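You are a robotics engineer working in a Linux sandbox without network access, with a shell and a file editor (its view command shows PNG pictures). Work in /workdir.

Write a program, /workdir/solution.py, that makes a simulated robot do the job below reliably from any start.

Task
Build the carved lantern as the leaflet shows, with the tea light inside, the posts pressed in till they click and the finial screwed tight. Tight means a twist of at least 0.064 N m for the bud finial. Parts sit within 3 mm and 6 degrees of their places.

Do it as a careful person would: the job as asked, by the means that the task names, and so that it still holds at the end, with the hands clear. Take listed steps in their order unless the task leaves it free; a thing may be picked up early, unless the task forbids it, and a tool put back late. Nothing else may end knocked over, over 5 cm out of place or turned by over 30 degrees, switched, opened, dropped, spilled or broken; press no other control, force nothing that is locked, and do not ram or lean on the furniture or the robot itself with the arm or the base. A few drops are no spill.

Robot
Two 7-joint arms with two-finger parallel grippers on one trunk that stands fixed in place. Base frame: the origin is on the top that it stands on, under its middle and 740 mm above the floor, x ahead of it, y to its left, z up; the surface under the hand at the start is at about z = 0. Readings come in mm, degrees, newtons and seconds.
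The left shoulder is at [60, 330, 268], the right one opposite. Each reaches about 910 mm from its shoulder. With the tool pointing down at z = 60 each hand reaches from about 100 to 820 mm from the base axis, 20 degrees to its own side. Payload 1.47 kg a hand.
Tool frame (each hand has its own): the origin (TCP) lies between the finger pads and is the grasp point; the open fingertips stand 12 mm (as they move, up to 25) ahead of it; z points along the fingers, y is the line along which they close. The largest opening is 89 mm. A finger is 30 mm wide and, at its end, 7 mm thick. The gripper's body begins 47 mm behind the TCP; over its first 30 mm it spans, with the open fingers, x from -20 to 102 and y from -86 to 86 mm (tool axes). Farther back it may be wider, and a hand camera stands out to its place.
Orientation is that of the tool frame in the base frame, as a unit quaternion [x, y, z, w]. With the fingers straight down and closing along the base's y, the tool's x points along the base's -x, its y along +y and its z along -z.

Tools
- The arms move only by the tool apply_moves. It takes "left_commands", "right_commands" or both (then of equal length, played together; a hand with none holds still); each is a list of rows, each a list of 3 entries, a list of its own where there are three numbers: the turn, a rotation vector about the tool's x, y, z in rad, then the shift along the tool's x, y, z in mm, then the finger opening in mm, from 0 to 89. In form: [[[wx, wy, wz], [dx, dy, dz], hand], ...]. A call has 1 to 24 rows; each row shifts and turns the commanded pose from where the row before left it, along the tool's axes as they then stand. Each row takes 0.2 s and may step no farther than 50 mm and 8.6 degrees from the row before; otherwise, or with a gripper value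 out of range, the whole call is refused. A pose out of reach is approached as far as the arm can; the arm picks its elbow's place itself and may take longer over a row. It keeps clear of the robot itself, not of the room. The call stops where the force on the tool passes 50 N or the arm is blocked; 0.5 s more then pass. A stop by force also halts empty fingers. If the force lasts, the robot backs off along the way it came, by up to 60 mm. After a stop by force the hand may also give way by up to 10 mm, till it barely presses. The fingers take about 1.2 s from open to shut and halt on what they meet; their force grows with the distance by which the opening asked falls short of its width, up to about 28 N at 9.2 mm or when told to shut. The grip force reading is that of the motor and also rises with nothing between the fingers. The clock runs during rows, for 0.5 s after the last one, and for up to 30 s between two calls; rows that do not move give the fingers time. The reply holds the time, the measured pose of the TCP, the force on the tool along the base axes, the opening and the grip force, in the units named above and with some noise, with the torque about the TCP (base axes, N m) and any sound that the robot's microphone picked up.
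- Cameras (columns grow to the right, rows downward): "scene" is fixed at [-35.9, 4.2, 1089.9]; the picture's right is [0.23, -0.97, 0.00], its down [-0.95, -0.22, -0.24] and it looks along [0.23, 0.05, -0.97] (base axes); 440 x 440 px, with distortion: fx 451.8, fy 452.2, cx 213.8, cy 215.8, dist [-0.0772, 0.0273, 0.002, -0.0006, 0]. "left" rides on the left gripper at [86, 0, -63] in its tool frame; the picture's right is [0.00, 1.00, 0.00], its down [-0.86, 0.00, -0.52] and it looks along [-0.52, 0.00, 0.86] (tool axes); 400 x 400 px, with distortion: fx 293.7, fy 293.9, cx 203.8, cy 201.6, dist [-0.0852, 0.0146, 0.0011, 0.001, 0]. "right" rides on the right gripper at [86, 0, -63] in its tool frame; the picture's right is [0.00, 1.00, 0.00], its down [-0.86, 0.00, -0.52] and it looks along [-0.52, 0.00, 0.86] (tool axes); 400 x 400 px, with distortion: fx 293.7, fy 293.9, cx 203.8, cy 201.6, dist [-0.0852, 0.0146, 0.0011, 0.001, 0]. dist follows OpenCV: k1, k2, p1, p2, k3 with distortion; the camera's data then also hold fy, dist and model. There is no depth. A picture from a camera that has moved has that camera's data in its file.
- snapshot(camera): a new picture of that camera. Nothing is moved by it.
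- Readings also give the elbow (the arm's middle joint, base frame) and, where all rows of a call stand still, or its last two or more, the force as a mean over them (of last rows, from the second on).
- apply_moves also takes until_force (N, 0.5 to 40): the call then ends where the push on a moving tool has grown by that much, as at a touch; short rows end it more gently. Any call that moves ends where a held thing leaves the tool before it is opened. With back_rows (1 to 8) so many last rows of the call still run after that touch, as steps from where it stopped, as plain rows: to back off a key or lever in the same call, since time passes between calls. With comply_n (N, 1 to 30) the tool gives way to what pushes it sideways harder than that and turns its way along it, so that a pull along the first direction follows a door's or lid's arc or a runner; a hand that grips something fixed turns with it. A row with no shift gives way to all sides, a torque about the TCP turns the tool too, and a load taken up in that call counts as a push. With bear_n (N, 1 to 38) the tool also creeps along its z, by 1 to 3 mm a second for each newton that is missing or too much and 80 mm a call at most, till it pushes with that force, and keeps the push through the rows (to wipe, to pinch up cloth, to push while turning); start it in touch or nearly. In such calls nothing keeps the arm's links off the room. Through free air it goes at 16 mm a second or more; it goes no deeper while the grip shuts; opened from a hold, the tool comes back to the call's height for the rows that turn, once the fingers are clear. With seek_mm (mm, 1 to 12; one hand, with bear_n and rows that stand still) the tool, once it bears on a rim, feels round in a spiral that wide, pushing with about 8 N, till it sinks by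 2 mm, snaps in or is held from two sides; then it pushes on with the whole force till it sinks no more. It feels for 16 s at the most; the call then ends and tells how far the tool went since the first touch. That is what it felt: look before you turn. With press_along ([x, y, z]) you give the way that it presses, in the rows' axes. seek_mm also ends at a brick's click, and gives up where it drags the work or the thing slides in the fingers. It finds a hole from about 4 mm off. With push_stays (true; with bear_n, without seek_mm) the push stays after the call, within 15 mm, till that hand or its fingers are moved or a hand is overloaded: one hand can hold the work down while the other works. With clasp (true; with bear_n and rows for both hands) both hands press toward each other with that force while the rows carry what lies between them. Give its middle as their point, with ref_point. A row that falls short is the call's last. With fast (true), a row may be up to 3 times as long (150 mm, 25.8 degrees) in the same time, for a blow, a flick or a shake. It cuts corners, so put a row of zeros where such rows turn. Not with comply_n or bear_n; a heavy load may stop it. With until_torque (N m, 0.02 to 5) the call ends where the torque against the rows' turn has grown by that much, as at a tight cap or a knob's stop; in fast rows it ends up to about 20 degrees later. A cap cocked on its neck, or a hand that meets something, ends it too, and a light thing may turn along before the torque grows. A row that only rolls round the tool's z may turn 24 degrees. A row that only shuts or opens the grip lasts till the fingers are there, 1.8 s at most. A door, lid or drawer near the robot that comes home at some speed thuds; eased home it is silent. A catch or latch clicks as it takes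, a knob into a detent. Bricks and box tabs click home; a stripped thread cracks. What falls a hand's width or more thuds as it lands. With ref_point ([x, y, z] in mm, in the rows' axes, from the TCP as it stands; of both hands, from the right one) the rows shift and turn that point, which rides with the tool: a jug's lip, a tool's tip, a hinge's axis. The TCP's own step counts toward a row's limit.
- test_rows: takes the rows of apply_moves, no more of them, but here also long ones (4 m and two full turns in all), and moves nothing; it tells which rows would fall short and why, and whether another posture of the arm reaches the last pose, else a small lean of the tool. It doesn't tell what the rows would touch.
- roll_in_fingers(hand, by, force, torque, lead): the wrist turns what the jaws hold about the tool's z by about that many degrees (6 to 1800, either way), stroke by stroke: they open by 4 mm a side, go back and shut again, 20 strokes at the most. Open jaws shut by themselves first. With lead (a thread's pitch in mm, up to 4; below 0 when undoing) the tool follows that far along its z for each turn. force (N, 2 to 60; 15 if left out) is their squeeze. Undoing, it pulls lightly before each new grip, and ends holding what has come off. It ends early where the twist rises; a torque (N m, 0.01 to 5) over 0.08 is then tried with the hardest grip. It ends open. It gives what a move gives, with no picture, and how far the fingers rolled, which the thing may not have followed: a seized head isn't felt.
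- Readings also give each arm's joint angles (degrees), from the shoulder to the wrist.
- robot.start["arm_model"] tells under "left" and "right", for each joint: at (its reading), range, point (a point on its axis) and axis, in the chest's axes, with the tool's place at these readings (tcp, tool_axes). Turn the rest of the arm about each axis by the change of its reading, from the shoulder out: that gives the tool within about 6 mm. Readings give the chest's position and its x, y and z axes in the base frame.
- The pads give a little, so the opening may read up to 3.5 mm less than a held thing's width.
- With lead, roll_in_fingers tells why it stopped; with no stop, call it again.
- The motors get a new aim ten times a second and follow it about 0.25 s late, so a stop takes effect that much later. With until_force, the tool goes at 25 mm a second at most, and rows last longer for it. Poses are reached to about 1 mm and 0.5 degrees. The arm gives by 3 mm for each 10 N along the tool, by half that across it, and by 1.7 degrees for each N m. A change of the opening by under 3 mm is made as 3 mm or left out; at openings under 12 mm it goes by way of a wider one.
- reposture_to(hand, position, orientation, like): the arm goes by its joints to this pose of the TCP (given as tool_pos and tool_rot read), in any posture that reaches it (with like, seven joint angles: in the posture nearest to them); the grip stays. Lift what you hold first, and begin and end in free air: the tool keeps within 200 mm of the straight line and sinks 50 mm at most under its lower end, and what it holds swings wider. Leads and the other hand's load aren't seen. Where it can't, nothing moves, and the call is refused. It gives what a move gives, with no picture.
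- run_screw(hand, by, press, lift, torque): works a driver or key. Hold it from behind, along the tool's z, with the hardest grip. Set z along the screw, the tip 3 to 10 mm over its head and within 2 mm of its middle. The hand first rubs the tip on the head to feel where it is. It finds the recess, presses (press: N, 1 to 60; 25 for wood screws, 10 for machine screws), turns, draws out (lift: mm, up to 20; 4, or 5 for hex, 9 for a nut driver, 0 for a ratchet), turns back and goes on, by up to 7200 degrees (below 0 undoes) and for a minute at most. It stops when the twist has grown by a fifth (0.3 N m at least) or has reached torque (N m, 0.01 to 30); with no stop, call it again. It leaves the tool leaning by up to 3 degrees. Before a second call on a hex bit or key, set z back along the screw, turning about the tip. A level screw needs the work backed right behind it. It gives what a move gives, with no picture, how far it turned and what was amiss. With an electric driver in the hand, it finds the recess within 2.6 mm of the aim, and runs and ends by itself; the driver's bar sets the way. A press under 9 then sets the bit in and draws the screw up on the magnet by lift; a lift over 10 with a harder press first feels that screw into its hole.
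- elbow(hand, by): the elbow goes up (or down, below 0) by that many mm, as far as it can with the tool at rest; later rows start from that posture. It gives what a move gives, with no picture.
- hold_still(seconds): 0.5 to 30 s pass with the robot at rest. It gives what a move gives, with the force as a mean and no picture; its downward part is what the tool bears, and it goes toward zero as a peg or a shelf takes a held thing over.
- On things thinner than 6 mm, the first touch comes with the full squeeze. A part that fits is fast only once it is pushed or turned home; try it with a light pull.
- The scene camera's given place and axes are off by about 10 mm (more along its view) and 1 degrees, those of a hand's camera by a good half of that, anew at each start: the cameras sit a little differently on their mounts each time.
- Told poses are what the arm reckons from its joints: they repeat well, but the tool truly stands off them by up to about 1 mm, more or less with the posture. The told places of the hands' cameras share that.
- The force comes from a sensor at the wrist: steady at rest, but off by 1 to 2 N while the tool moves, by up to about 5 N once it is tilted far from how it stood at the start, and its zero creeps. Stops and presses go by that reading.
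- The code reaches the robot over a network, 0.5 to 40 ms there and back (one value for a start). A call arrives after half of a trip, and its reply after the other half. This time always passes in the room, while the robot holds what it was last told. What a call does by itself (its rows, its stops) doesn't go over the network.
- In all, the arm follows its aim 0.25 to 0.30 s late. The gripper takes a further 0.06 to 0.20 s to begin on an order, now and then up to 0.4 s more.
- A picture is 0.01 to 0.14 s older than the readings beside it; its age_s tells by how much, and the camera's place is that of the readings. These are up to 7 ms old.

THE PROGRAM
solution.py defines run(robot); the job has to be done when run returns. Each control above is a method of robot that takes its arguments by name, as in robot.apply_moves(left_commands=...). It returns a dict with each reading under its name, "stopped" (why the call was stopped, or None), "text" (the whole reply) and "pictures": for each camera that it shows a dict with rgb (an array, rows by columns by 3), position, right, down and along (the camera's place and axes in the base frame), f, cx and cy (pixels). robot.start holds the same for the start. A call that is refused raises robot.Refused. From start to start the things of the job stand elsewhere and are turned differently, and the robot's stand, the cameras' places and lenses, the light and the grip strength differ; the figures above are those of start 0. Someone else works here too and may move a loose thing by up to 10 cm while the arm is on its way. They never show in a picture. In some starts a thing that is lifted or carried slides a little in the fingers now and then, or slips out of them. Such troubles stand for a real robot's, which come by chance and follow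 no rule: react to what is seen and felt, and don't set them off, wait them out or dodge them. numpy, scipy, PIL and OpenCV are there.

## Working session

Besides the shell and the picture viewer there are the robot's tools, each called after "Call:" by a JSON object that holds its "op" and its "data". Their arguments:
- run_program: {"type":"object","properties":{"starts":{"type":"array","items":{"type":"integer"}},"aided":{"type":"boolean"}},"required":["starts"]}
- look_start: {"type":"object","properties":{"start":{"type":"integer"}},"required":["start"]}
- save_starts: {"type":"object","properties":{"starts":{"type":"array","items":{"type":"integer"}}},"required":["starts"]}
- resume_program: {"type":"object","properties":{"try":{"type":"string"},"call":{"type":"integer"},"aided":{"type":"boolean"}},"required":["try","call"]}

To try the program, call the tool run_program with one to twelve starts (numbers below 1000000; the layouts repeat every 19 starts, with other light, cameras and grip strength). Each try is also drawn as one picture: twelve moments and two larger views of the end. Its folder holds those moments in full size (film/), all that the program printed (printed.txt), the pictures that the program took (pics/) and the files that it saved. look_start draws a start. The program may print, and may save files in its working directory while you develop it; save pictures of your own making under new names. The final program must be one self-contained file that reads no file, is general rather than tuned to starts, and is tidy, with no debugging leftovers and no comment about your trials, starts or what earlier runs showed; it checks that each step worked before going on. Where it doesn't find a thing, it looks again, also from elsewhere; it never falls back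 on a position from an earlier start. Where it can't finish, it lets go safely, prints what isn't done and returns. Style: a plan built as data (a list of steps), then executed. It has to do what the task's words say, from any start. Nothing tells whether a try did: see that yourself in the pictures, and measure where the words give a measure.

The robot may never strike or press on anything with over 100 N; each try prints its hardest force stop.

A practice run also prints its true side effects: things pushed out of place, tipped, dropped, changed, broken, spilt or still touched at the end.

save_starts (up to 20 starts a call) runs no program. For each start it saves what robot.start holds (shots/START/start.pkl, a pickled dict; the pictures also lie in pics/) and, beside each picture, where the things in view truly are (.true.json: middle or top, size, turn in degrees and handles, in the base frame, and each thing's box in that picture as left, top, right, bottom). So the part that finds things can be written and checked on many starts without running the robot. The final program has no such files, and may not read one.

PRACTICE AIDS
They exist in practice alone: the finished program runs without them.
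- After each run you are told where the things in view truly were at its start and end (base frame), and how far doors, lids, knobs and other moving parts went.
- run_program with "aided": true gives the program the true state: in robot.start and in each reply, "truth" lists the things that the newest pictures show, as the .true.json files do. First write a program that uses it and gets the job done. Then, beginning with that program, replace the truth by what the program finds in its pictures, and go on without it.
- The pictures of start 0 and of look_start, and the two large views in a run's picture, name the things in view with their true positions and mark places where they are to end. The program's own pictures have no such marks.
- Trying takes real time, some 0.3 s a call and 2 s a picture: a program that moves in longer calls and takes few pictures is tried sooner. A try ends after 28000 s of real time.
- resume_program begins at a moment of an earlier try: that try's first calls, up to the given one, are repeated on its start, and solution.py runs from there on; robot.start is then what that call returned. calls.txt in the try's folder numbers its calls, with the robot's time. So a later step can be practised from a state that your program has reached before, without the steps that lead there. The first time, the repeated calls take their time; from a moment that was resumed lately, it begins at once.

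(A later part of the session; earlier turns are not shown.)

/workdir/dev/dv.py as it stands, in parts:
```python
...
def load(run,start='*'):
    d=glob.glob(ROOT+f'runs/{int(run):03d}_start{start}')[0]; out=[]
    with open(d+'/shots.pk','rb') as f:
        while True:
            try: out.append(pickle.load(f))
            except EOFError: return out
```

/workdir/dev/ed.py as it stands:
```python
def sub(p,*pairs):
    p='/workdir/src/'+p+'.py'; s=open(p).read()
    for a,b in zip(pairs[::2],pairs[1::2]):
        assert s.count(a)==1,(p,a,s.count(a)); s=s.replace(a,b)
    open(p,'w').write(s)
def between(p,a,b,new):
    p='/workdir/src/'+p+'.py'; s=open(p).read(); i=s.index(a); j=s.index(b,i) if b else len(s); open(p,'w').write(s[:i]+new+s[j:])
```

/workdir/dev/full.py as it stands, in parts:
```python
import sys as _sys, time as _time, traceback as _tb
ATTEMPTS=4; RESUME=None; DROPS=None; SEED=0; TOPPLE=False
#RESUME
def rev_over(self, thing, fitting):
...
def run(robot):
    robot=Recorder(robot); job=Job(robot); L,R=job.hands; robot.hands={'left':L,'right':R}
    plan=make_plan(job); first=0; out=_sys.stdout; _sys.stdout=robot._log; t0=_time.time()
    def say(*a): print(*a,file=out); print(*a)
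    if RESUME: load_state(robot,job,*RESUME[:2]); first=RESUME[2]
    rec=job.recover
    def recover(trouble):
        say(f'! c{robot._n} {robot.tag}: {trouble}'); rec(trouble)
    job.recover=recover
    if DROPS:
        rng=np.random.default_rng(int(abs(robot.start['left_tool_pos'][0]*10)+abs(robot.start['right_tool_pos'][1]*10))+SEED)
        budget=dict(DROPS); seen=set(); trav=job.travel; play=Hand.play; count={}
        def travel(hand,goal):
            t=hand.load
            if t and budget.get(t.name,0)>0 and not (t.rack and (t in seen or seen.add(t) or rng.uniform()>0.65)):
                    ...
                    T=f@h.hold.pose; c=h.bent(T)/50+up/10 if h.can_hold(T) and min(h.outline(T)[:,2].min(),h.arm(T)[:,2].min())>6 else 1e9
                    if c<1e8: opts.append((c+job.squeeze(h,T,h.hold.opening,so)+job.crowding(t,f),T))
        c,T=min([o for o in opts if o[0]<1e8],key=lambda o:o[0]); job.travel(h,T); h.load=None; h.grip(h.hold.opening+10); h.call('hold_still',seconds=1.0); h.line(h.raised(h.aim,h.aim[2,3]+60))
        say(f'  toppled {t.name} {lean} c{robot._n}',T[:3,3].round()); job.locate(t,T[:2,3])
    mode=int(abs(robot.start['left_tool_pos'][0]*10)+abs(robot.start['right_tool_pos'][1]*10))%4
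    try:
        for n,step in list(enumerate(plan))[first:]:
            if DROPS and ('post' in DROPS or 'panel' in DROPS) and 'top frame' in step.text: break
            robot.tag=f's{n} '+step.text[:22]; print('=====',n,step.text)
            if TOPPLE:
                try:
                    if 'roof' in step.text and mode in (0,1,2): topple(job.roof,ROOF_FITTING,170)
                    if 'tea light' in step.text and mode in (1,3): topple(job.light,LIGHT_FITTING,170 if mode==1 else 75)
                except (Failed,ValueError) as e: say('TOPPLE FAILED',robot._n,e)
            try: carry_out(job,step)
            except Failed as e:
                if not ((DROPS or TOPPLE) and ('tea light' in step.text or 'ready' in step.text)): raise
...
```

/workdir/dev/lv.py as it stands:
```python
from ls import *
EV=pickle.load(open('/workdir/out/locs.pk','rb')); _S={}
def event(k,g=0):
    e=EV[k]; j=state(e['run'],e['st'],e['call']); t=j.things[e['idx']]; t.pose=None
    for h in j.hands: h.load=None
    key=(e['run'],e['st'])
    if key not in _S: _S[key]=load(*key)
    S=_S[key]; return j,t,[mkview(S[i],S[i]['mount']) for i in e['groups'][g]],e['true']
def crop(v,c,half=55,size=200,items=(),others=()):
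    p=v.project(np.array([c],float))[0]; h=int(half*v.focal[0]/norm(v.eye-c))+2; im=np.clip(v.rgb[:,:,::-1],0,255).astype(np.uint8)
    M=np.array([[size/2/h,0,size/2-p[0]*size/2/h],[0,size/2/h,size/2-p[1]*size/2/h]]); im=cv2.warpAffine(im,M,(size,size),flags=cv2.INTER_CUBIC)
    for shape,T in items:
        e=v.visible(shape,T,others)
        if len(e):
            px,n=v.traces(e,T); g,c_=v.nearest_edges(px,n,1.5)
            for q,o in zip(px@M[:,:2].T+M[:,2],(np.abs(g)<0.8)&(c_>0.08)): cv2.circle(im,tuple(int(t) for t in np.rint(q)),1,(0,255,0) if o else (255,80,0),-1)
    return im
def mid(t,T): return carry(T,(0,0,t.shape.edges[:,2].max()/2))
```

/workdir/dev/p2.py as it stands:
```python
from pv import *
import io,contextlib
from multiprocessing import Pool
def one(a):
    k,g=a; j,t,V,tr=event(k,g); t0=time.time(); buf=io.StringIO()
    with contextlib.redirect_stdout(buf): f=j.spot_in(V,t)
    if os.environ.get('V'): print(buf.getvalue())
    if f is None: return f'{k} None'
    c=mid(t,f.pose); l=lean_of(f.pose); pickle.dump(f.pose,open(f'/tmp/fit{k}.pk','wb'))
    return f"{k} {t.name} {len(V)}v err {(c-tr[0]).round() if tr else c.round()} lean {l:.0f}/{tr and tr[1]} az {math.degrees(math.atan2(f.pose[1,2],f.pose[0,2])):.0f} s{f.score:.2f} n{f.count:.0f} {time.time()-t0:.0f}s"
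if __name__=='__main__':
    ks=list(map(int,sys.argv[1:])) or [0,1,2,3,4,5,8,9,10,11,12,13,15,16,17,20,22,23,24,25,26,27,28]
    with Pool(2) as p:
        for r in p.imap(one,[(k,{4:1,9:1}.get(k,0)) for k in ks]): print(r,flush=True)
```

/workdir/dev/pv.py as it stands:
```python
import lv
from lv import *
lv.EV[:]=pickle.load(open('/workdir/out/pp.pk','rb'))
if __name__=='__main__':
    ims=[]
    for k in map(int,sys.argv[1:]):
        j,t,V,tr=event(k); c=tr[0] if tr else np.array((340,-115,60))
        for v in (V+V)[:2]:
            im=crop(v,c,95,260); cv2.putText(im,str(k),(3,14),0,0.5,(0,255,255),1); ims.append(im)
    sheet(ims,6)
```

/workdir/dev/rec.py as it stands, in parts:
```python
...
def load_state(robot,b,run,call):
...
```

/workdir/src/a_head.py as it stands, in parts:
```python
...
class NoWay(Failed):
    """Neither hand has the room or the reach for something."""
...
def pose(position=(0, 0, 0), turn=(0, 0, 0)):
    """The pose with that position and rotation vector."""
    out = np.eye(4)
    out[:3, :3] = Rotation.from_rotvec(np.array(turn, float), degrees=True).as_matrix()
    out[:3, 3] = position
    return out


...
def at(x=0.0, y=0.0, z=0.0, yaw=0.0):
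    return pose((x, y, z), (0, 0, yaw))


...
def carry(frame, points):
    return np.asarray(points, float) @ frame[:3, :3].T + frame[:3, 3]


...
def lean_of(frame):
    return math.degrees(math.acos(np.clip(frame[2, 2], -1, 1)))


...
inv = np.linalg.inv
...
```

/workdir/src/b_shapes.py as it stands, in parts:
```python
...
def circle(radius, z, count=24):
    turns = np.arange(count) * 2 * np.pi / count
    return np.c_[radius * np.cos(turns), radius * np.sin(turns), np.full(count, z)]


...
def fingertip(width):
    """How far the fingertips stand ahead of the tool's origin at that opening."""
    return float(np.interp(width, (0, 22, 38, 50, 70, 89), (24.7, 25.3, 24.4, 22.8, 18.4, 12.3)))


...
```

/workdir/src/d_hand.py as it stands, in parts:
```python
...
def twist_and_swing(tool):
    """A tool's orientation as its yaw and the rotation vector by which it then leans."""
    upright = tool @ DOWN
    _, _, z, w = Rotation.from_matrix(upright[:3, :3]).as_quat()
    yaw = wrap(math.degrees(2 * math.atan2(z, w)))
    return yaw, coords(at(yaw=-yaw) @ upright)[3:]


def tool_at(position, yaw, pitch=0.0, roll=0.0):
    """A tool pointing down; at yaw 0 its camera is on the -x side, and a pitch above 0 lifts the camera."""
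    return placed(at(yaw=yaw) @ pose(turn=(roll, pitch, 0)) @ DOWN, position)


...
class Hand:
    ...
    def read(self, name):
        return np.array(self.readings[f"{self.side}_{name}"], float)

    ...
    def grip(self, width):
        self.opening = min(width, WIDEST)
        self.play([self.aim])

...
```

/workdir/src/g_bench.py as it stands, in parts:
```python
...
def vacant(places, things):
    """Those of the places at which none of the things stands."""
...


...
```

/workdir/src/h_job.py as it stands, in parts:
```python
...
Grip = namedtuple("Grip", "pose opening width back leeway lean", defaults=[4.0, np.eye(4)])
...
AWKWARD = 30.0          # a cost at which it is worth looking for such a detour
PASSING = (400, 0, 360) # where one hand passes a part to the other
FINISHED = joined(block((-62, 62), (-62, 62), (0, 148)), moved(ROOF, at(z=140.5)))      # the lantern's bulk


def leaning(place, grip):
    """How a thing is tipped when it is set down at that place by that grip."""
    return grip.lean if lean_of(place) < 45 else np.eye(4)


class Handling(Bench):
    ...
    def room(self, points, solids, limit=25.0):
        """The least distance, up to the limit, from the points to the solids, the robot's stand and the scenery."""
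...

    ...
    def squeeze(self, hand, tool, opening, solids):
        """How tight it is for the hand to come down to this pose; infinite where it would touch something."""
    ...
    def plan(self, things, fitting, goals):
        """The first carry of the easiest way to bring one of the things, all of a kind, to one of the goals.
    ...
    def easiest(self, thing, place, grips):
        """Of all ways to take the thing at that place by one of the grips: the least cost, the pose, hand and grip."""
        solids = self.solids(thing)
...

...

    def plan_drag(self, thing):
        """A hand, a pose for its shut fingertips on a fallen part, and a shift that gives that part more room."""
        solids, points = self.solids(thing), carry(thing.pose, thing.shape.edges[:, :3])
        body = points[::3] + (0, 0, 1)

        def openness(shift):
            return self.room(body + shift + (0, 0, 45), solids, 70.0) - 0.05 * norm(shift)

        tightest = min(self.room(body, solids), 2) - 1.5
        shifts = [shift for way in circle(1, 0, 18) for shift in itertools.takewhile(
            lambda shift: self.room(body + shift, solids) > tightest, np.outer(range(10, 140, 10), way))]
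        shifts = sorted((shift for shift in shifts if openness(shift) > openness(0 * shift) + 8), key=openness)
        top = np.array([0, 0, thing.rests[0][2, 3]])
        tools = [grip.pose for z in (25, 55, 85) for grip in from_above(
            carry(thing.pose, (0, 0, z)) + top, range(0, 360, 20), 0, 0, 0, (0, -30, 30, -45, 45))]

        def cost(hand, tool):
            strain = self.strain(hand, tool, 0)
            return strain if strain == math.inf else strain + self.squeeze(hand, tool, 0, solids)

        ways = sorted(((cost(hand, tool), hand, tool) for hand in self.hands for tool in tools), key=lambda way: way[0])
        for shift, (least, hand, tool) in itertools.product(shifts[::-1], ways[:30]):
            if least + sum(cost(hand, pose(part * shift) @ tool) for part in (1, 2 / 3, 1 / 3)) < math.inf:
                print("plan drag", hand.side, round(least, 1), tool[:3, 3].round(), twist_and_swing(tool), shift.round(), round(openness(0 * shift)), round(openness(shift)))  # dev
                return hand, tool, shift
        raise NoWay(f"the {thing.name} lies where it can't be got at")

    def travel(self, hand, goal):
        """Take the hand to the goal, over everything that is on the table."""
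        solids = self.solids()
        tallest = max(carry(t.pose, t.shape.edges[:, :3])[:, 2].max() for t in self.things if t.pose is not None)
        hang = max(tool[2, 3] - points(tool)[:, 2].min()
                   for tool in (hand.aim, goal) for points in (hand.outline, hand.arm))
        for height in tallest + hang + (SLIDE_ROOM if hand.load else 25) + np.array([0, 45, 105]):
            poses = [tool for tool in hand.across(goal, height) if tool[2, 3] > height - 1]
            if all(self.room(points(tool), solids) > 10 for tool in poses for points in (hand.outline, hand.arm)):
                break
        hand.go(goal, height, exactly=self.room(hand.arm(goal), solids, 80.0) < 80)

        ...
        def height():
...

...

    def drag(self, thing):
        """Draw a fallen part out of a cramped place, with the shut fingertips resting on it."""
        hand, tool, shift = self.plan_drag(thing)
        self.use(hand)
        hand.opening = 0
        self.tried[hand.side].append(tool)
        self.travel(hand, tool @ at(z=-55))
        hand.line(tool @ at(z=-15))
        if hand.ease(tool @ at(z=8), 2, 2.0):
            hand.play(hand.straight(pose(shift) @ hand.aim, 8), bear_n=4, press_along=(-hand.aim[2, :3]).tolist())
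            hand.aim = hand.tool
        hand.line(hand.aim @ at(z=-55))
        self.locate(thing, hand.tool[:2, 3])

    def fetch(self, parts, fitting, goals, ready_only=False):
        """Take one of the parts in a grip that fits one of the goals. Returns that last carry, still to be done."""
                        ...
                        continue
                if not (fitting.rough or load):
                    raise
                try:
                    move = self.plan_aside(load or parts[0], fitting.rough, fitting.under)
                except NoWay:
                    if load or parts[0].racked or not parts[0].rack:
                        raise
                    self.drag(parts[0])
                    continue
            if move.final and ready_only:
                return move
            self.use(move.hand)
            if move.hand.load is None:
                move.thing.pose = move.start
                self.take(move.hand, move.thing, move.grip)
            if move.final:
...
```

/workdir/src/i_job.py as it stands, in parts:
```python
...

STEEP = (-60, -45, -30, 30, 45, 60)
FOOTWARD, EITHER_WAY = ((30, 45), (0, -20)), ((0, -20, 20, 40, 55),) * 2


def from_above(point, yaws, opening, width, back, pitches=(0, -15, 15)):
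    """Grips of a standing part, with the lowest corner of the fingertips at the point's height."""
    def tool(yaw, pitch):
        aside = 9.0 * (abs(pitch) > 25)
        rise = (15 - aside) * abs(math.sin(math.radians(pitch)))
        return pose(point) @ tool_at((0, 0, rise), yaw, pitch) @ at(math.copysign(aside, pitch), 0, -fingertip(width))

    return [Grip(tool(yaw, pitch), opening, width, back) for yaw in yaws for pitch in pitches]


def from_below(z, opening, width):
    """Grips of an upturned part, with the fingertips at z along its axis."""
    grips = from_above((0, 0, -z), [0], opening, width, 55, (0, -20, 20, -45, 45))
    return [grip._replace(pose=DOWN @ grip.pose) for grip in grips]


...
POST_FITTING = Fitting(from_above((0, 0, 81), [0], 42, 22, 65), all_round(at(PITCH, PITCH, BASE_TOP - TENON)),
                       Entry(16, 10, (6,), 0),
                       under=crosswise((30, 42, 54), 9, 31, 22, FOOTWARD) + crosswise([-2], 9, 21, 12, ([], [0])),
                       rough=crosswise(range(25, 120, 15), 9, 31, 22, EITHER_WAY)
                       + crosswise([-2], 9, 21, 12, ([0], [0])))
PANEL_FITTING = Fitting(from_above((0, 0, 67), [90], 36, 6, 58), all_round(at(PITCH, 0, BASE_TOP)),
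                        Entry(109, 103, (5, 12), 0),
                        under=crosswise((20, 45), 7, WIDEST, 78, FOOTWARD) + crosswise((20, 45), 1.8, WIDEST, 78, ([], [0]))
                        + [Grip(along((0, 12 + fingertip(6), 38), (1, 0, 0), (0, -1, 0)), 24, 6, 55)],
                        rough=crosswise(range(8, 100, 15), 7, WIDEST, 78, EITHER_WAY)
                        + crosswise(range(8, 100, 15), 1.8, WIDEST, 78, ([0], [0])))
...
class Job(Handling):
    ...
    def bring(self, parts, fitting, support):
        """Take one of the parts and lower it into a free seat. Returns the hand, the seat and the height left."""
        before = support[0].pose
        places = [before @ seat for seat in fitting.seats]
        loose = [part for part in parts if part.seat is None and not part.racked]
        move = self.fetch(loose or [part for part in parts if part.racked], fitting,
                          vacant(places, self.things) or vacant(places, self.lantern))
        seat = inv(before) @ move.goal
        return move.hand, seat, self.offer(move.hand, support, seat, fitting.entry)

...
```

```bash
cd /workdir/dev; python3 p2.py 31 34 41 50 54 38 44; cat > p6.py <<'E'
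from pv import *
for k in list(map(int,sys.argv[1:])):
    j,t,V,tr=event(k); t.pose=pickle.load(open(f'/tmp/fit{k}.pk','rb')); F=POST_FITTING if t.name=='post' else PANEL_FITTING; t0=time.time()
    print('==',k,t.name,mid(t,t.pose).round(),'u',round(j.easiest(t,t.pose,F.under)[0],1),'r',round(j.easiest(t,t.pose,F.rough)[0],1),f'{time.time()-t0:.0f}s'); t0=time.time()
    try:
        h,T,s=j.plan_drag(t); P=pose(s)@t.pose
        print('   after: u',round(j.easiest(t,P,F.under)[0],1),'r',round(j.easiest(t,P,F.rough)[0],1),f'{time.time()-t0:.0f}s')
    except NoWay as e: print(e,f'{time.time()-t0:.0f}s')
E
python3 p6.py 31 34 41 50 54 2 10 15 23 27 32; python3 pv.py 31 34 41 50 54 32
```

```text
31 panel 4v err [-0. -0. -1.] lean 89/90 az -158 s0.80 n347 27s
34 panel 4v err [-1. -0.  0.] lean 93/87 az -30 s0.91 n276 23s
41 post 4v err [0. 0. 0.] lean 90/90 az 92 s0.80 n660 45s
50 post 4v err [ 1.  1. -0.] lean 90/90 az 42 s0.79 n616 2s
54 panel 4v err [-0. -0. -1.] lean 90/90 az -115 s0.88 n383 30s
38 post 3v err [-2.  0. -0.] lean 90/90 az -31 s0.59 n403 34s
44 post 3v err [-0. -0.  0.] lean 90/90 az 0 s0.63 n427 35s
== 31 panel [353.  30.  32.] u inf r inf 0s
the panel lies where it can't be got at 2s
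== 34 panel [ 254. -116.   27.] u inf r inf 1s
plan drag right 1.9 [ 282. -132.   53.] (140.0, array([ 0., -0.,  0.])) [ 14. -79.   0.] 3 42
   after: u 4.5 r 2.7 3s
== 41 post [ 474. -142.   11.] u inf r inf 1s
plan drag left 6.6 [ 475. -184.   47.] (40.0, array([ 0., -0.,  0.])) [-15.  13.   0.] 21 32
   after: u inf r inf 2s
== 50 post [288. 177.  11.] u inf r inf 0s
plan drag left 1.9 [279. 169.  47.] (-140.0, array([-0., -0., -0.])) [122.  44.   0.] 24 38
   after: u 1.3 r 0.3 2s
== 54 panel [321.  -9.  16.] u inf r inf 0s
plan drag right 2.0 [307. -38.  44.] (-100.0, array([-0., -0.,  0.])) [75. 27.  0.] 5 44
   after: u inf r inf 2s
== 2 post [378.  58.  25.] u 6.1 r 1.2 0s
plan drag left 0.3 [362.  55.  66.] (120.0, array([-0., -0.,  0.])) [ 16. -89.   0.] 29 43
   after: u inf r 1.9 2s
== 10 panel [ 252. -117.   28.] u 4.0 r 3.9 1s
plan drag right 2.0 [ 277. -137.   53.] (-59.999999999999986, array([-0., -0., -0.])) [ 14. -79.   0.] 3 44
   after: u 4.1 r 2.4 3s
== 15 post [238. -55.  36.] u 4.7 r 4.6 0s
plan drag right 0.4 [213. -21.  76.] (-40.00000000000003, array([ 0., -0.,  0.])) [-15.  13.   0.] 0 12
   after: u 4.4 r 4.3 2s
== 23 post [379.  45.  11.] u inf r inf 0s
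plan drag left 1.4 [381.  87.  47.] (100.0, array([ 0., -0.,  0.])) [ 47. -17.   0.] 20 45
   after: u 3.8 r 2.4 2s
== 27 post [326.  45.  11.] u 0.8 r 0.8 0s
plan drag left 0.3 [347.  83.  47.] (160.0, array([ 0., -0.,  0.])) [ 66. -24.   0.] 10 50
   after: u 0.8 r 0.5 2sTraceback (most recent call last):
  File "/workdir/dev/p6.py", line 3, in <module>
    j,t,V,tr=event(k); t.pose=pickle.load(open(f'/tmp/fit{k}.pk','rb')); F=POST_FITTING if t.name=='post' else PANEL_FITTING; t0=time.time()
                                          ~~~~^^^^^^^^^^^^^^^^^^^^^^^^
FileNotFoundError: [Errno 2] No such file or directory: '/tmp/fit32.pk'
```

View /workdir/out/a.png

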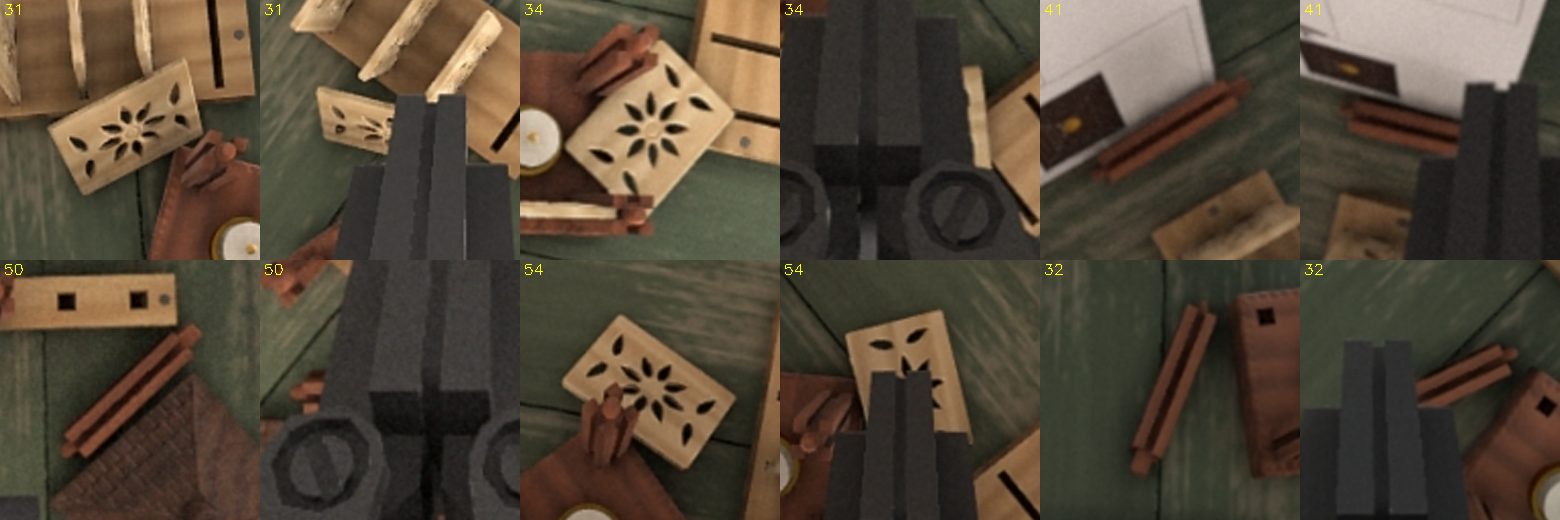

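```bash
cd /workdir/dev; sed -n 1,38p rec.py | cut -c1-260; cat build.py
```

```text
# ---- development recorder
import pickle as _pickle
np.set_printoptions(precision=2, suppress=True, linewidth=220)
class Recorder:
    def __init__(s, robot):
        s._r=robot; s.start=robot.start; s.Refused=robot.Refused; s._last=dict(robot.start); s._n=0; s._k=0; s._f=open('shots.pk','wb'); s._log=open('log.txt','w'); s.tag=''; s.hands={}; s.truth=None
    def __getattr__(s, name):
        fn=getattr(s._r,name)
        def call(**kw):
            s._n+=1
            r=fn(**kw)
            if name=='snapshot':
                c=kw['camera']; p=dict(r['pictures'][c]); p['cam']=c; p['name']=f"c{s._n} {s.tag}"; p['truth']=r.get('truth'); p['call']=s._n
                s.truth=[q for q in s.truth or [] if q['name'] not in [x['name'] for x in r.get('truth') or []]]+(r.get('truth') or [])
                for h in ('left','right'):
                    for k in ('tool_pos','tool_rot','gripper_width'): p[h+'_'+k]=s._last[h+'_'+k]
                if c in s.hands: p['mount']=s.hands[c].mount
                _pickle.dump(p,s._f); s._f.flush(); print(s._n,'snap',c,'#',s._k,file=s._log); s._k+=1
            elif name=='test_rows': print(s._n,'test',r['text'][:200],file=s._log)
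            else:
                s._last.update(r); h=kw.get('hand') or ('left' if 'left_commands' in kw else 'right' if 'right_commands' in kw else getattr(s,'_h','left')); s._h=h
                T=pose(r[h+'_tool_pos'],Rotation.from_quat(r[h+'_tool_rot']).as_rotvec(degrees=True)); y,sw=twist_and_swing(T)
                ex=[l[:160] if not l.startswith('stopped in row') or 'as much as was asked' not in l else 'TOUCH' for l in r['text'].split('\n') if not l.startswith(('left_','right_','chest','time','truth','left joints','right joints'))]
                o={k:v for k,v in kw.items() if 'commands' not in k and k!='hand'}
                s.line=f"{s._n} t{r['time']} {name[:5]} {h[0]} {T[:3,3]} y{y:.1f} {sw[:2]} F{r[h+'_ft_force']} T{r[h+'_ft_torque']} w{r[h+'_gripper_width']} g{r[h+'_grasp_force']} J{np.round(r[h+'_joint angles']).astype(int)} el{r[h+'_elbow'][2]:.0f} {o or ''}
                print(s.line,file=s._log); s._log.flush()
            return r
        return call

def _grips():
    return [g for k,v in sorted(globals().items()) if k.endswith('_FITTING') for g in v.grips+v.spare+v.under+v.rough]
def _state(b):
    return dict(busy=b.hands.index(b.busy),things={k:(t.pose,t.seat,t.shape if 'rack' in t.name else None) for k,t in enumerate(b.things)},lantern=[b.things.index(t) for t in b.lantern],racked=[t.racked for t in b.things],scenery=b.scenery,spots=b.spots,readin
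        hands=[dict(mount=h.mount,aim=h.aim,opening=h.opening,held=h.held,heard=h.heard,hold=h.hold and tuple(h.hold),load=h.load and b.things.index(h.load)) for h in b.hands])
def save_state(robot,b,tag):
    st=_state(b); st['things']={k:(p,s,None if sh is None else tuple(sh)) for k,(p,s,sh) in st['things'].items()}
    _pickle.dump(st,open(f'state_{robot._n}.pk','wb')); print(f'== state {robot._n} {tag}',file=robot._log)
import sys, glob, re
src=''.join(open(f).read() for f in sorted(glob.glob('/workdir/src/*.py')))
if sys.argv[1]=='final':
    src=''.join(l for l in src.splitlines(True) if not l.rstrip().endswith('# dev')).rstrip()+'\n'
    src=re.sub(r'\n{4,}','\n\n\n',src)
else:
    src+=open('/workdir/dev/rec.py').read()+open(sys.argv[1]).read().replace('#RESUME',sys.argv[2] if sys.argv[2:] else '')
open('/workdir/solution.py','w').write(src); compile(src,'s','exec'); print(len(src.splitlines()),'lines')
```

```bash
cd /workdir; cut -d' ' -f4- runs/040_start14/calls.txt | sort | uniq -c; grep -E "^[0-9]+ " runs/040_start14/log.txt | awk '{print ($2=="snap")?"snap":$3}' | sort | uniq -c; head -20 runs/040_start14/calls.txt | tr '\n' ';'; cat dev/st.py | head -20
```

```text
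    320 apply_moves
     27 elbow
      2 hold_still
     12 reposture_to
     80 snapshot
    320 apply
     27 elbow
      2 hold_
     12 repos
     80 snap
1 2.7 s apply_moves;2 4.4 s elbow;3 6.6 s apply_moves;4 8.8 s apply_moves;5 11.0 s apply_moves;6 13.0 s apply_moves;7 13.9 s apply_moves;8 14.7 s apply_moves;9 17.0 s reposture_to;10 19.4 s apply_moves;11 21.6 s apply_moves;12 23.4 s apply_moves;13 25.1 s elbow;14 26.1 s apply_moves;15 26.1 s snapshot;16 28.1 s apply_moves;17 29.1 s apply_moves;18 29.1 s snapshot;19 31.4 s apply_moves;20 32.7 s elbow;import re,sys,glob
import numpy as np
for f in sorted(glob.glob(f'/workdir/runs/{int(sys.argv[1]):03d}_start*/log.txt'),key=lambda f:int(re.findall(r'start(\d+)',f)[0])):
    L=open(f).read().splitlines(); out=[]; step=''; n=0; offers={}; rises=[]; low=[]
    for i,l in enumerate(L):
        if re.match(r'\d+ ',l): n=int(l.split()[0])
        if l.startswith('====='): step=l.split()[1]
        if l.startswith('load'):
            v=[(np.array(a.split(),float),float(s)) for a,s in re.findall(r'\[([^]]*)\] ([\d.]+)',l)]
            best=v[1] if 'SHIFT' in l else v[0]; k=i+1
            while k<len(L) and L[k].startswith('   slide'):
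                a,s=re.findall(r'\[([^]]*)\] ([\d.]+)',L[k])[0]; k+=1
                if float(s)>best[1]+0.1: best=(np.array(a.split(),float),float(s))
            if np.abs(best[0]).max()>1.5: out.append(f"s{step}c{n}{best[0][[0,2,4]].round(1)}@{best[1]}")
            elif best[1]<0.6: low.append(f"s{step}c{n}@{best[1]}")
        if l.startswith('offer'): offers[step]=offers.get(step,0)+1
        if l.startswith('RISE'): rises.append(round(float(l.split()[-1]),1))
    print(f.split('/')[-2],'slides',*out,'| lowfit',*low,'| reoffers',{k:v for k,v in offers.items() if v>1},'| rise',*rises)
```

```bash
cd /workdir; for p in 3:472 5:658 7:715 14:349 17:578 12:428 12:100 12:200 12:300; do s=${p%:*}; c=${p#*:}; t=$(grep -E "^$c t" runs/040_start$s/log.txt | cut -d' ' -f2 | tr -d t); echo $p $t $(grep " $t s" runs/040_start$s/calls.txt | head -2); done
cat > /tmp/e2.py <<'E'
import sys; sys.path.insert(0,'/workdir/dev')
from ed import *
between('h_job','    def plan_drag(self','    def travel(self','''    def plan_drag(self, thing, grips):
        """A hand, a pose for its shut fingertips on a fallen part, and a shift that makes room for the grips."""
        solids, body = self.solids(thing), carry(at(z=1) @ thing.pose, thing.shape.edges[::3, :3])

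        def openness(shift):
            within_reach = self.easiest(thing, pose(shift) @ thing.pose, grips)[0] < AWKWARD
            return self.room(body + shift + (0, 0, 45), solids, 70.0) + 30 * within_reach

        def cost(hand, tool):
            strain = self.strain(hand, tool, 0)
            return strain if strain == math.inf else strain + self.squeeze(hand, tool, 0, solids)

        tightest = min(self.room(body, solids), 2) - 1.5
        lanes = [list(itertools.takewhile(lambda shift: self.room(body + shift, solids) > tightest,
                                          np.outer(range(10, 130, 10), way))) for way in circle(1, 0, 18)]
        shifts = sorted((shift for lane in lanes for shift in lane[2::3]), key=openness, reverse=True)
        tops = [carry(at(z=thing.rests[0][2, 3]) @ thing.pose, (0, 0, z)) for z in (25, 55, 85)]
        touches = [grip.pose for top in tops for grip in from_above(top, range(0, 360, 20), 0, 0, 0, (0, *STEEP))]
        ways = sorted(itertools.product(self.hands, touches), key=lambda way: cost(*way))
        for shift, (hand, tool) in itertools.product(shifts, ways[:30]):
            if all(cost(hand, pose(share * shift) @ tool) < math.inf for share in np.linspace(1, 0, 4)):
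                print("plan drag", hand.side, round(cost(hand, tool), 1), tool[:3, 3].round(), twist_and_swing(tool), shift.round(), round(openness(0 * shift)), round(openness(shift)))  # dev
                return hand, tool, shift
        raise NoWay(f"the {thing.name} lies where it can't be got at")

''')
sub('h_job','''    def drag(self, thing):''','''    def drag(self, thing, grips):''','self.plan_drag(thing)','self.plan_drag(thing, grips)',
'self.drag(parts[0])','self.drag(parts[0], fitting.rough[::3])',
'''def leaning(place''','''STEEP = (-60, -45, -30, 30, 45, 60)


def from_above(point, yaws, opening, width, back, pitches=(0, -15, 15)):
    """Grips of a standing part, with the lowest corner of the fingertips at the point's height."""
    def tool(yaw, pitch):
        aside = 9.0 * (abs(pitch) > 25)
        rise = (15 - aside) * abs(math.sin(math.radians(pitch)))
        return pose(point) @ tool_at((0, 0, rise), yaw, pitch) @ at(math.copysign(aside, pitch), 0, -fingertip(width))

    return [Grip(tool(yaw, pitch), opening, width, back) for yaw in yaws for pitch in pitches]


def leaning(place''','''# the lantern's bulk


STEEP''','''# the lantern's bulk
STEEP''')
between('i_job','STEEP = (','def from_below','''FOOTWARD, EITHER_WAY = ((30, 45), (0, -20)), ((0, -20, 20, 40, 55),) * 2


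''')
between('i_job','''        loose = [part for part in parts if part.seat''','''        seat = inv(before) @ move.goal''','''        goals = vacant(places, self.things) or vacant(places, self.lantern)
        loose = [part for part in parts if part.seat is None and not part.racked]
        waiting = [part for part in parts if part.racked]
        try:
            move = self.fetch(loose or waiting, fitting, goals)
        except NoWay:
            if self.busy.load or not (loose and waiting):
                raise
            move = self.fetch(waiting, fitting, goals)      # an emptier rack leaves more room for the stray part
''')
E
python3 /tmp/e2.py; cd dev; sed -i 's/j.plan_drag(t)/j.plan_drag(t,F.rough[::3])/' p6.py; python3 p6.py 31 34 41 50 54 2 15 23 27
```

```text
3:472 744.9 471 744.9 s apply_moves
5:658 1083.5 654 1083.5 s apply_moves
7:715 1234.4 708 1234.4 s apply_moves
14:349 590.7 346 590.7 s apply_moves
17:578 900.5 571 900.5 s apply_moves
12:428
12:100 148.2 100 148.2 s apply_moves 101 148.2 s snapshot
12:200
12:300 466.3 300 466.3 s apply_moves
== 31 panel [353.  30.  32.] u inf r inf 0s
the panel lies where it can't be got at 2s
== 34 panel [ 254. -116.   27.] u inf r inf 1s
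plan drag left 2.4 [ 282. -132.   53.] (140.0, array([ 0., -0.,  0.])) [ -21. -118.    0.] 3 77
   after: u 6.0 r 3.9 9s
== 41 post [ 474. -142.   11.] u inf r inf 1s
plan drag right 5.8 [ 475. -184.   47.] (60.0, array([-0., -0.,  0.])) [-15. -26.   0.] 21 63
   after: u 0.8 r 0.6 6s
== 50 post [288. 177.  11.] u inf r inf 0s
plan drag left 1.9 [279. 169.  47.] (-140.0, array([-0., -0., -0.])) [113.  41.   0.] 24 71
   after: u 1.5 r 0.3 4s
== 54 panel [321.  -9.  16.] u inf r inf 0s
plan drag right 2.0 [307. -38.  44.] (-100.0, array([-0., -0.,  0.])) [85. 31.  0.] 5 40
   after: u inf r inf 2s
== 2 post [378.  58.  25.] u 6.1 r 1.2 0s
plan drag left 0.3 [362.  55.  66.] (120.0, array([-0., -0.,  0.])) [ 16. -89.   0.] 59 77
   after: u inf r 1.9 6s
== 15 post [238. -55.  36.] u 4.7 r 4.6 0s
plan drag right 0.4 [213. -21.  76.] (-40.00000000000003, array([ 0., -0.,  0.])) [-23.  19.   0.] 30 43
   after: u 7.4 r 5.0 4s
== 23 post [379.  45.  11.] u inf r inf 1s
plan drag left 1.4 [381.  87.  47.] (100.0, array([ 0., -0.,  0.])) [ 28. -10.   0.] 20 70
   after: u 0.9 r 0.5 6s
== 27 post [326.  45.  11.] u 0.8 r 0.8 0s
plan drag left 0.3 [347.  83.  47.] (160.0, array([ 0., -0.,  0.])) [ 56. -21.   0.] 40 82
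   after: u 0.8 r 0.6 5s
```

```bash
cd /workdir; python3 - <<'E'
s=open('dev/full.py').read()
s=s.replace("    if RESUME: load_state(robot,job,*RESUME[:2]); first=RESUME[2]\n","    if RESUME:\n        rs=RESUME[min(RESUME,key=lambda t:abs(t-robot.start['time']))]; load_state(robot,job,*rs[:2]); first=rs[2]; plan=plan[:rs[3]]\n")
open('dev/full.py','w').write(s)
E
python3 dev/build.py dev/full.py "RESUME={744.9:('040_start3',472,15,23),1083.5:('040_start5',658,17,19),1234.4:('040_start7',715,7,9),590.7:('040_start14',349,7,9),900.5:('040_start17',578,15,17)}; ATTEMPTS=6"; grep -E "^=====" runs/040_start5/log.txt | tail -3;  grep -E "^=====" runs/040_start14/log.txt | tail -1
```

```text
2333 lines
===== 15 slide the first panel into its grooves
===== 16 see that the first panel is right down
===== 17 slide the second panel into its grooves
===== 7 put the second post in the base
```

Call:
{"op": "resume_program", "data": {"try": "040_start14", "call": 346, "aided": true}}

```text
start 14: the program ran to its end; ended at 937 s after 186 calls; force stops 0; side effects: none; picture: runs/041_start14/film.png
truly, at the start (base frame, mm): lantern base middle [290.0, -15.0, 13.0], turned -118.0 degrees; brass candle cup middle [432.0, 55.0, 9.0], turned 161.0 degrees; battery tea light middle [456.0, -40.0, 19.0], turned -98.0 degrees; pierced panel middle [281.0, -190.0, 57.0], turned -90.0 degrees; pierced panel middle [333.0, -190.0, 57.0], turned -90.0 degrees; pierced panel middle [385.0, -190.0, 57.0], turned -90.0 degrees; pierced panel middle [437.0, -190.0, 57.0], turned -90.0 degrees; top frame middle [455.0, -450.0, 7.0], turned -55.0 degrees; lantern roof middle [248.0, 263.0, 39.0], turned -141.0 degrees; grooved post middle [281.0, 110.0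, 74.0], turned -90.0 degrees; grooved post middle [333.0, 110.0, 74.0], turned -90.0 degrees; grooved post middle [385.0, 110.0, 74.0], turned -90.0 degrees; grooved post middle [437.0, 110.0, 74.0], turned -90.0 degrees; bud finial middle [444.0, 200.0, 15.0], turned 133.0 degrees; carved lantern leaflet middle [633.0, -30.0, 133.0], turned -90.0 degrees
truly, at the end (base frame, mm): lantern base middle [290.0, -16.0, 13.0], turned -117.0 degrees; brass candle cup middle [291.0, -15.0, 29.0], turned -104.0 degrees; battery tea light middle [291.0, -16.0, 49.0], turned -110.0 degrees; pierced panel middle [281.0, -190.0, 57.0], turned -90.0 degrees; pierced panel middle [333.0, -190.0, 57.0], turned -90.0 degrees; pierced panel middle [385.0, -190.0, 57.0], turned -90.0 degrees; pierced panel middle [437.0, -190.0, 57.0], turned -90.0 degrees; top frame middle [455.0, -450.0, 7.0], turned -55.0 degrees; lantern roof middle [248.0, 264.0, 39.0], turned -140.0 degrees; grooved post middle [229.0, -36.0, 78.0], turned -117.0 degrees; grooved post middle [310.0, -78.0, 78.0], turned -117.0 degrees; grooved post middle [385.0, 110.0, 74.0], turned -90.0 degrees; grooved post middle [437.0, 110.0, 74.0], turned -90.0 degrees; bud finial middle [510.0, 330.0, 23.0], turned 97.0 degrees
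  loc post ([322.0, 149.0, 27.0], 107) true [([322.0, 149.0, 27.0], 107)] 12 pics
  loc post ([420.0, 330.0, 11.0], 90) true [([420.0, 330.0, 11.0], 90)] 4 pics
BUILT 526 calls 583 s
```

Call:
{"op": "resume_program", "data": {"try": "040_start17", "call": 571, "aided": true}}

```text
start 17: the program ran to its end; ended at 1133 s after 119 calls; force stops 0; side effects: none; picture: runs/042_start17/film.png
truly, at the start (base frame, mm): lantern base middle [206.0, 16.0, 13.0], turned 46.0 degrees; brass candle cup middle [410.0, -234.0, 9.0], turned 53.0 degrees; battery tea light middle [299.0, 218.0, 19.0], turned 6.0 degrees; pierced panel middle [231.0, -140.0, 57.0], turned -90.0 degrees; pierced panel middle [283.0, -140.0, 57.0], turned -90.0 degrees; pierced panel middle [335.0, -140.0, 57.0], turned -90.0 degrees; pierced panel middle [387.0, -140.0, 57.0], turned -90.0 degrees; top frame middle [315.0, -362.0, 7.0], turned -83.0 degrees; lantern roof middle [234.0, 344.0, 39.0], turned -75.0 degrees; grooved post middle [231.0, 160.0, 74.0], turned -90.0 degrees; grooved post middle [283.0, 160.0, 74.0], turned -90.0 degrees; grooved post middle [335.0, 160.0, 74.0], turned -90.0 degrees; grooved post middle [387.0, 160.0, 74.0], turned -90.0 degrees; bud finial middle [534.0, 276.0, 15.0], turned -104.0 degrees; carved lantern leaflet middle [580.0, -40.0, 133.0], turned -89.0 degrees; round petal middle [289.0, 488.0, 10.0], turned -81.0 degrees
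truly, at the end (base frame, mm): lantern base middle [206.0, 16.0, 13.0], turned 46.0 degrees; brass candle cup middle [206.0, 15.0, 29.0], turned 38.0 degrees; battery tea light middle [206.0, 15.0, 49.0], turned -68.0 degrees; pierced panel middle [231.0, -140.0, 57.0], turned -90.0 degrees; pierced panel middle [283.0, -140.0, 57.0], turned -90.0 degrees; pierced panel middle [239.0, -16.0, 79.0], turned -135.0 degrees; pierced panel middle [387.0, -140.0, 57.0], turned -90.0 degrees; top frame middle [315.0, -362.0, 7.0], turned -83.0 degrees; grooved post middle [225.0, 155.0, 90.0], turned -49.0 degrees; grooved post middle [205.0, 81.0, 78.0], turned -134.0 degrees; grooved post middle [271.0, 17.0, 78.0], turned -134.0 degrees; grooved post middle [206.0, -49.0, 78.0], turned 135.0 degrees; hip piece middle [-8.0, -772.0, 12.0], turned -96.0 degrees; upper tail piece middle [-13.0, -660.0, 12.0], turned -85.0 degrees; chest piece middle [-15.0, -892.0, 12.0], turned -82.0 degrees
  loc panel ([306.0, 81.0, 15.0], 79) true [([307.0, 81.0, 17.0], 101)] 12 pics
BUILT 688 calls 354 s
```

```bash
cd /workdir; python3 - <<'E'
s=open('dev/full.py').read()
s=s.replace("TOPPLE=False\n","TOPPLE=False; DRAG=False\n",1)
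s=s.replace("        say(f'! c{robot._n} {robot.tag}: {trouble}'); rec(trouble)\n","""        t=job.busy.load; say(f'! c{robot._n} {robot.tag}: {trouble}'); rec(trouble)
        if DRAG and isinstance(trouble,Slipped) and t.rack and lean_of(t.pose)>45:
            job.drag(t,(POST_FITTING if t.name=='post' else PANEL_FITTING).rough[::3])
    pd=job.plan_drag
    def plan_drag(*a):
        try: r=pd(*a); say(f'  drag c{robot._n}',r[2].round()); return r
        except NoWay: say('  no drag'); raise
    job.plan_drag=plan_drag
""")
s=s.replace("            robot.tag=f's{n} '","            if DRAG and not any(budget.values()): break\n            robot.tag=f's{n} '")
open('dev/full.py','w').write(s)
E
python3 dev/build.py dev/full.py "DROPS={'post':1,'panel':1}; DRAG=True; ATTEMPTS=5; SEED=3"
```

```text
2341 lines
```

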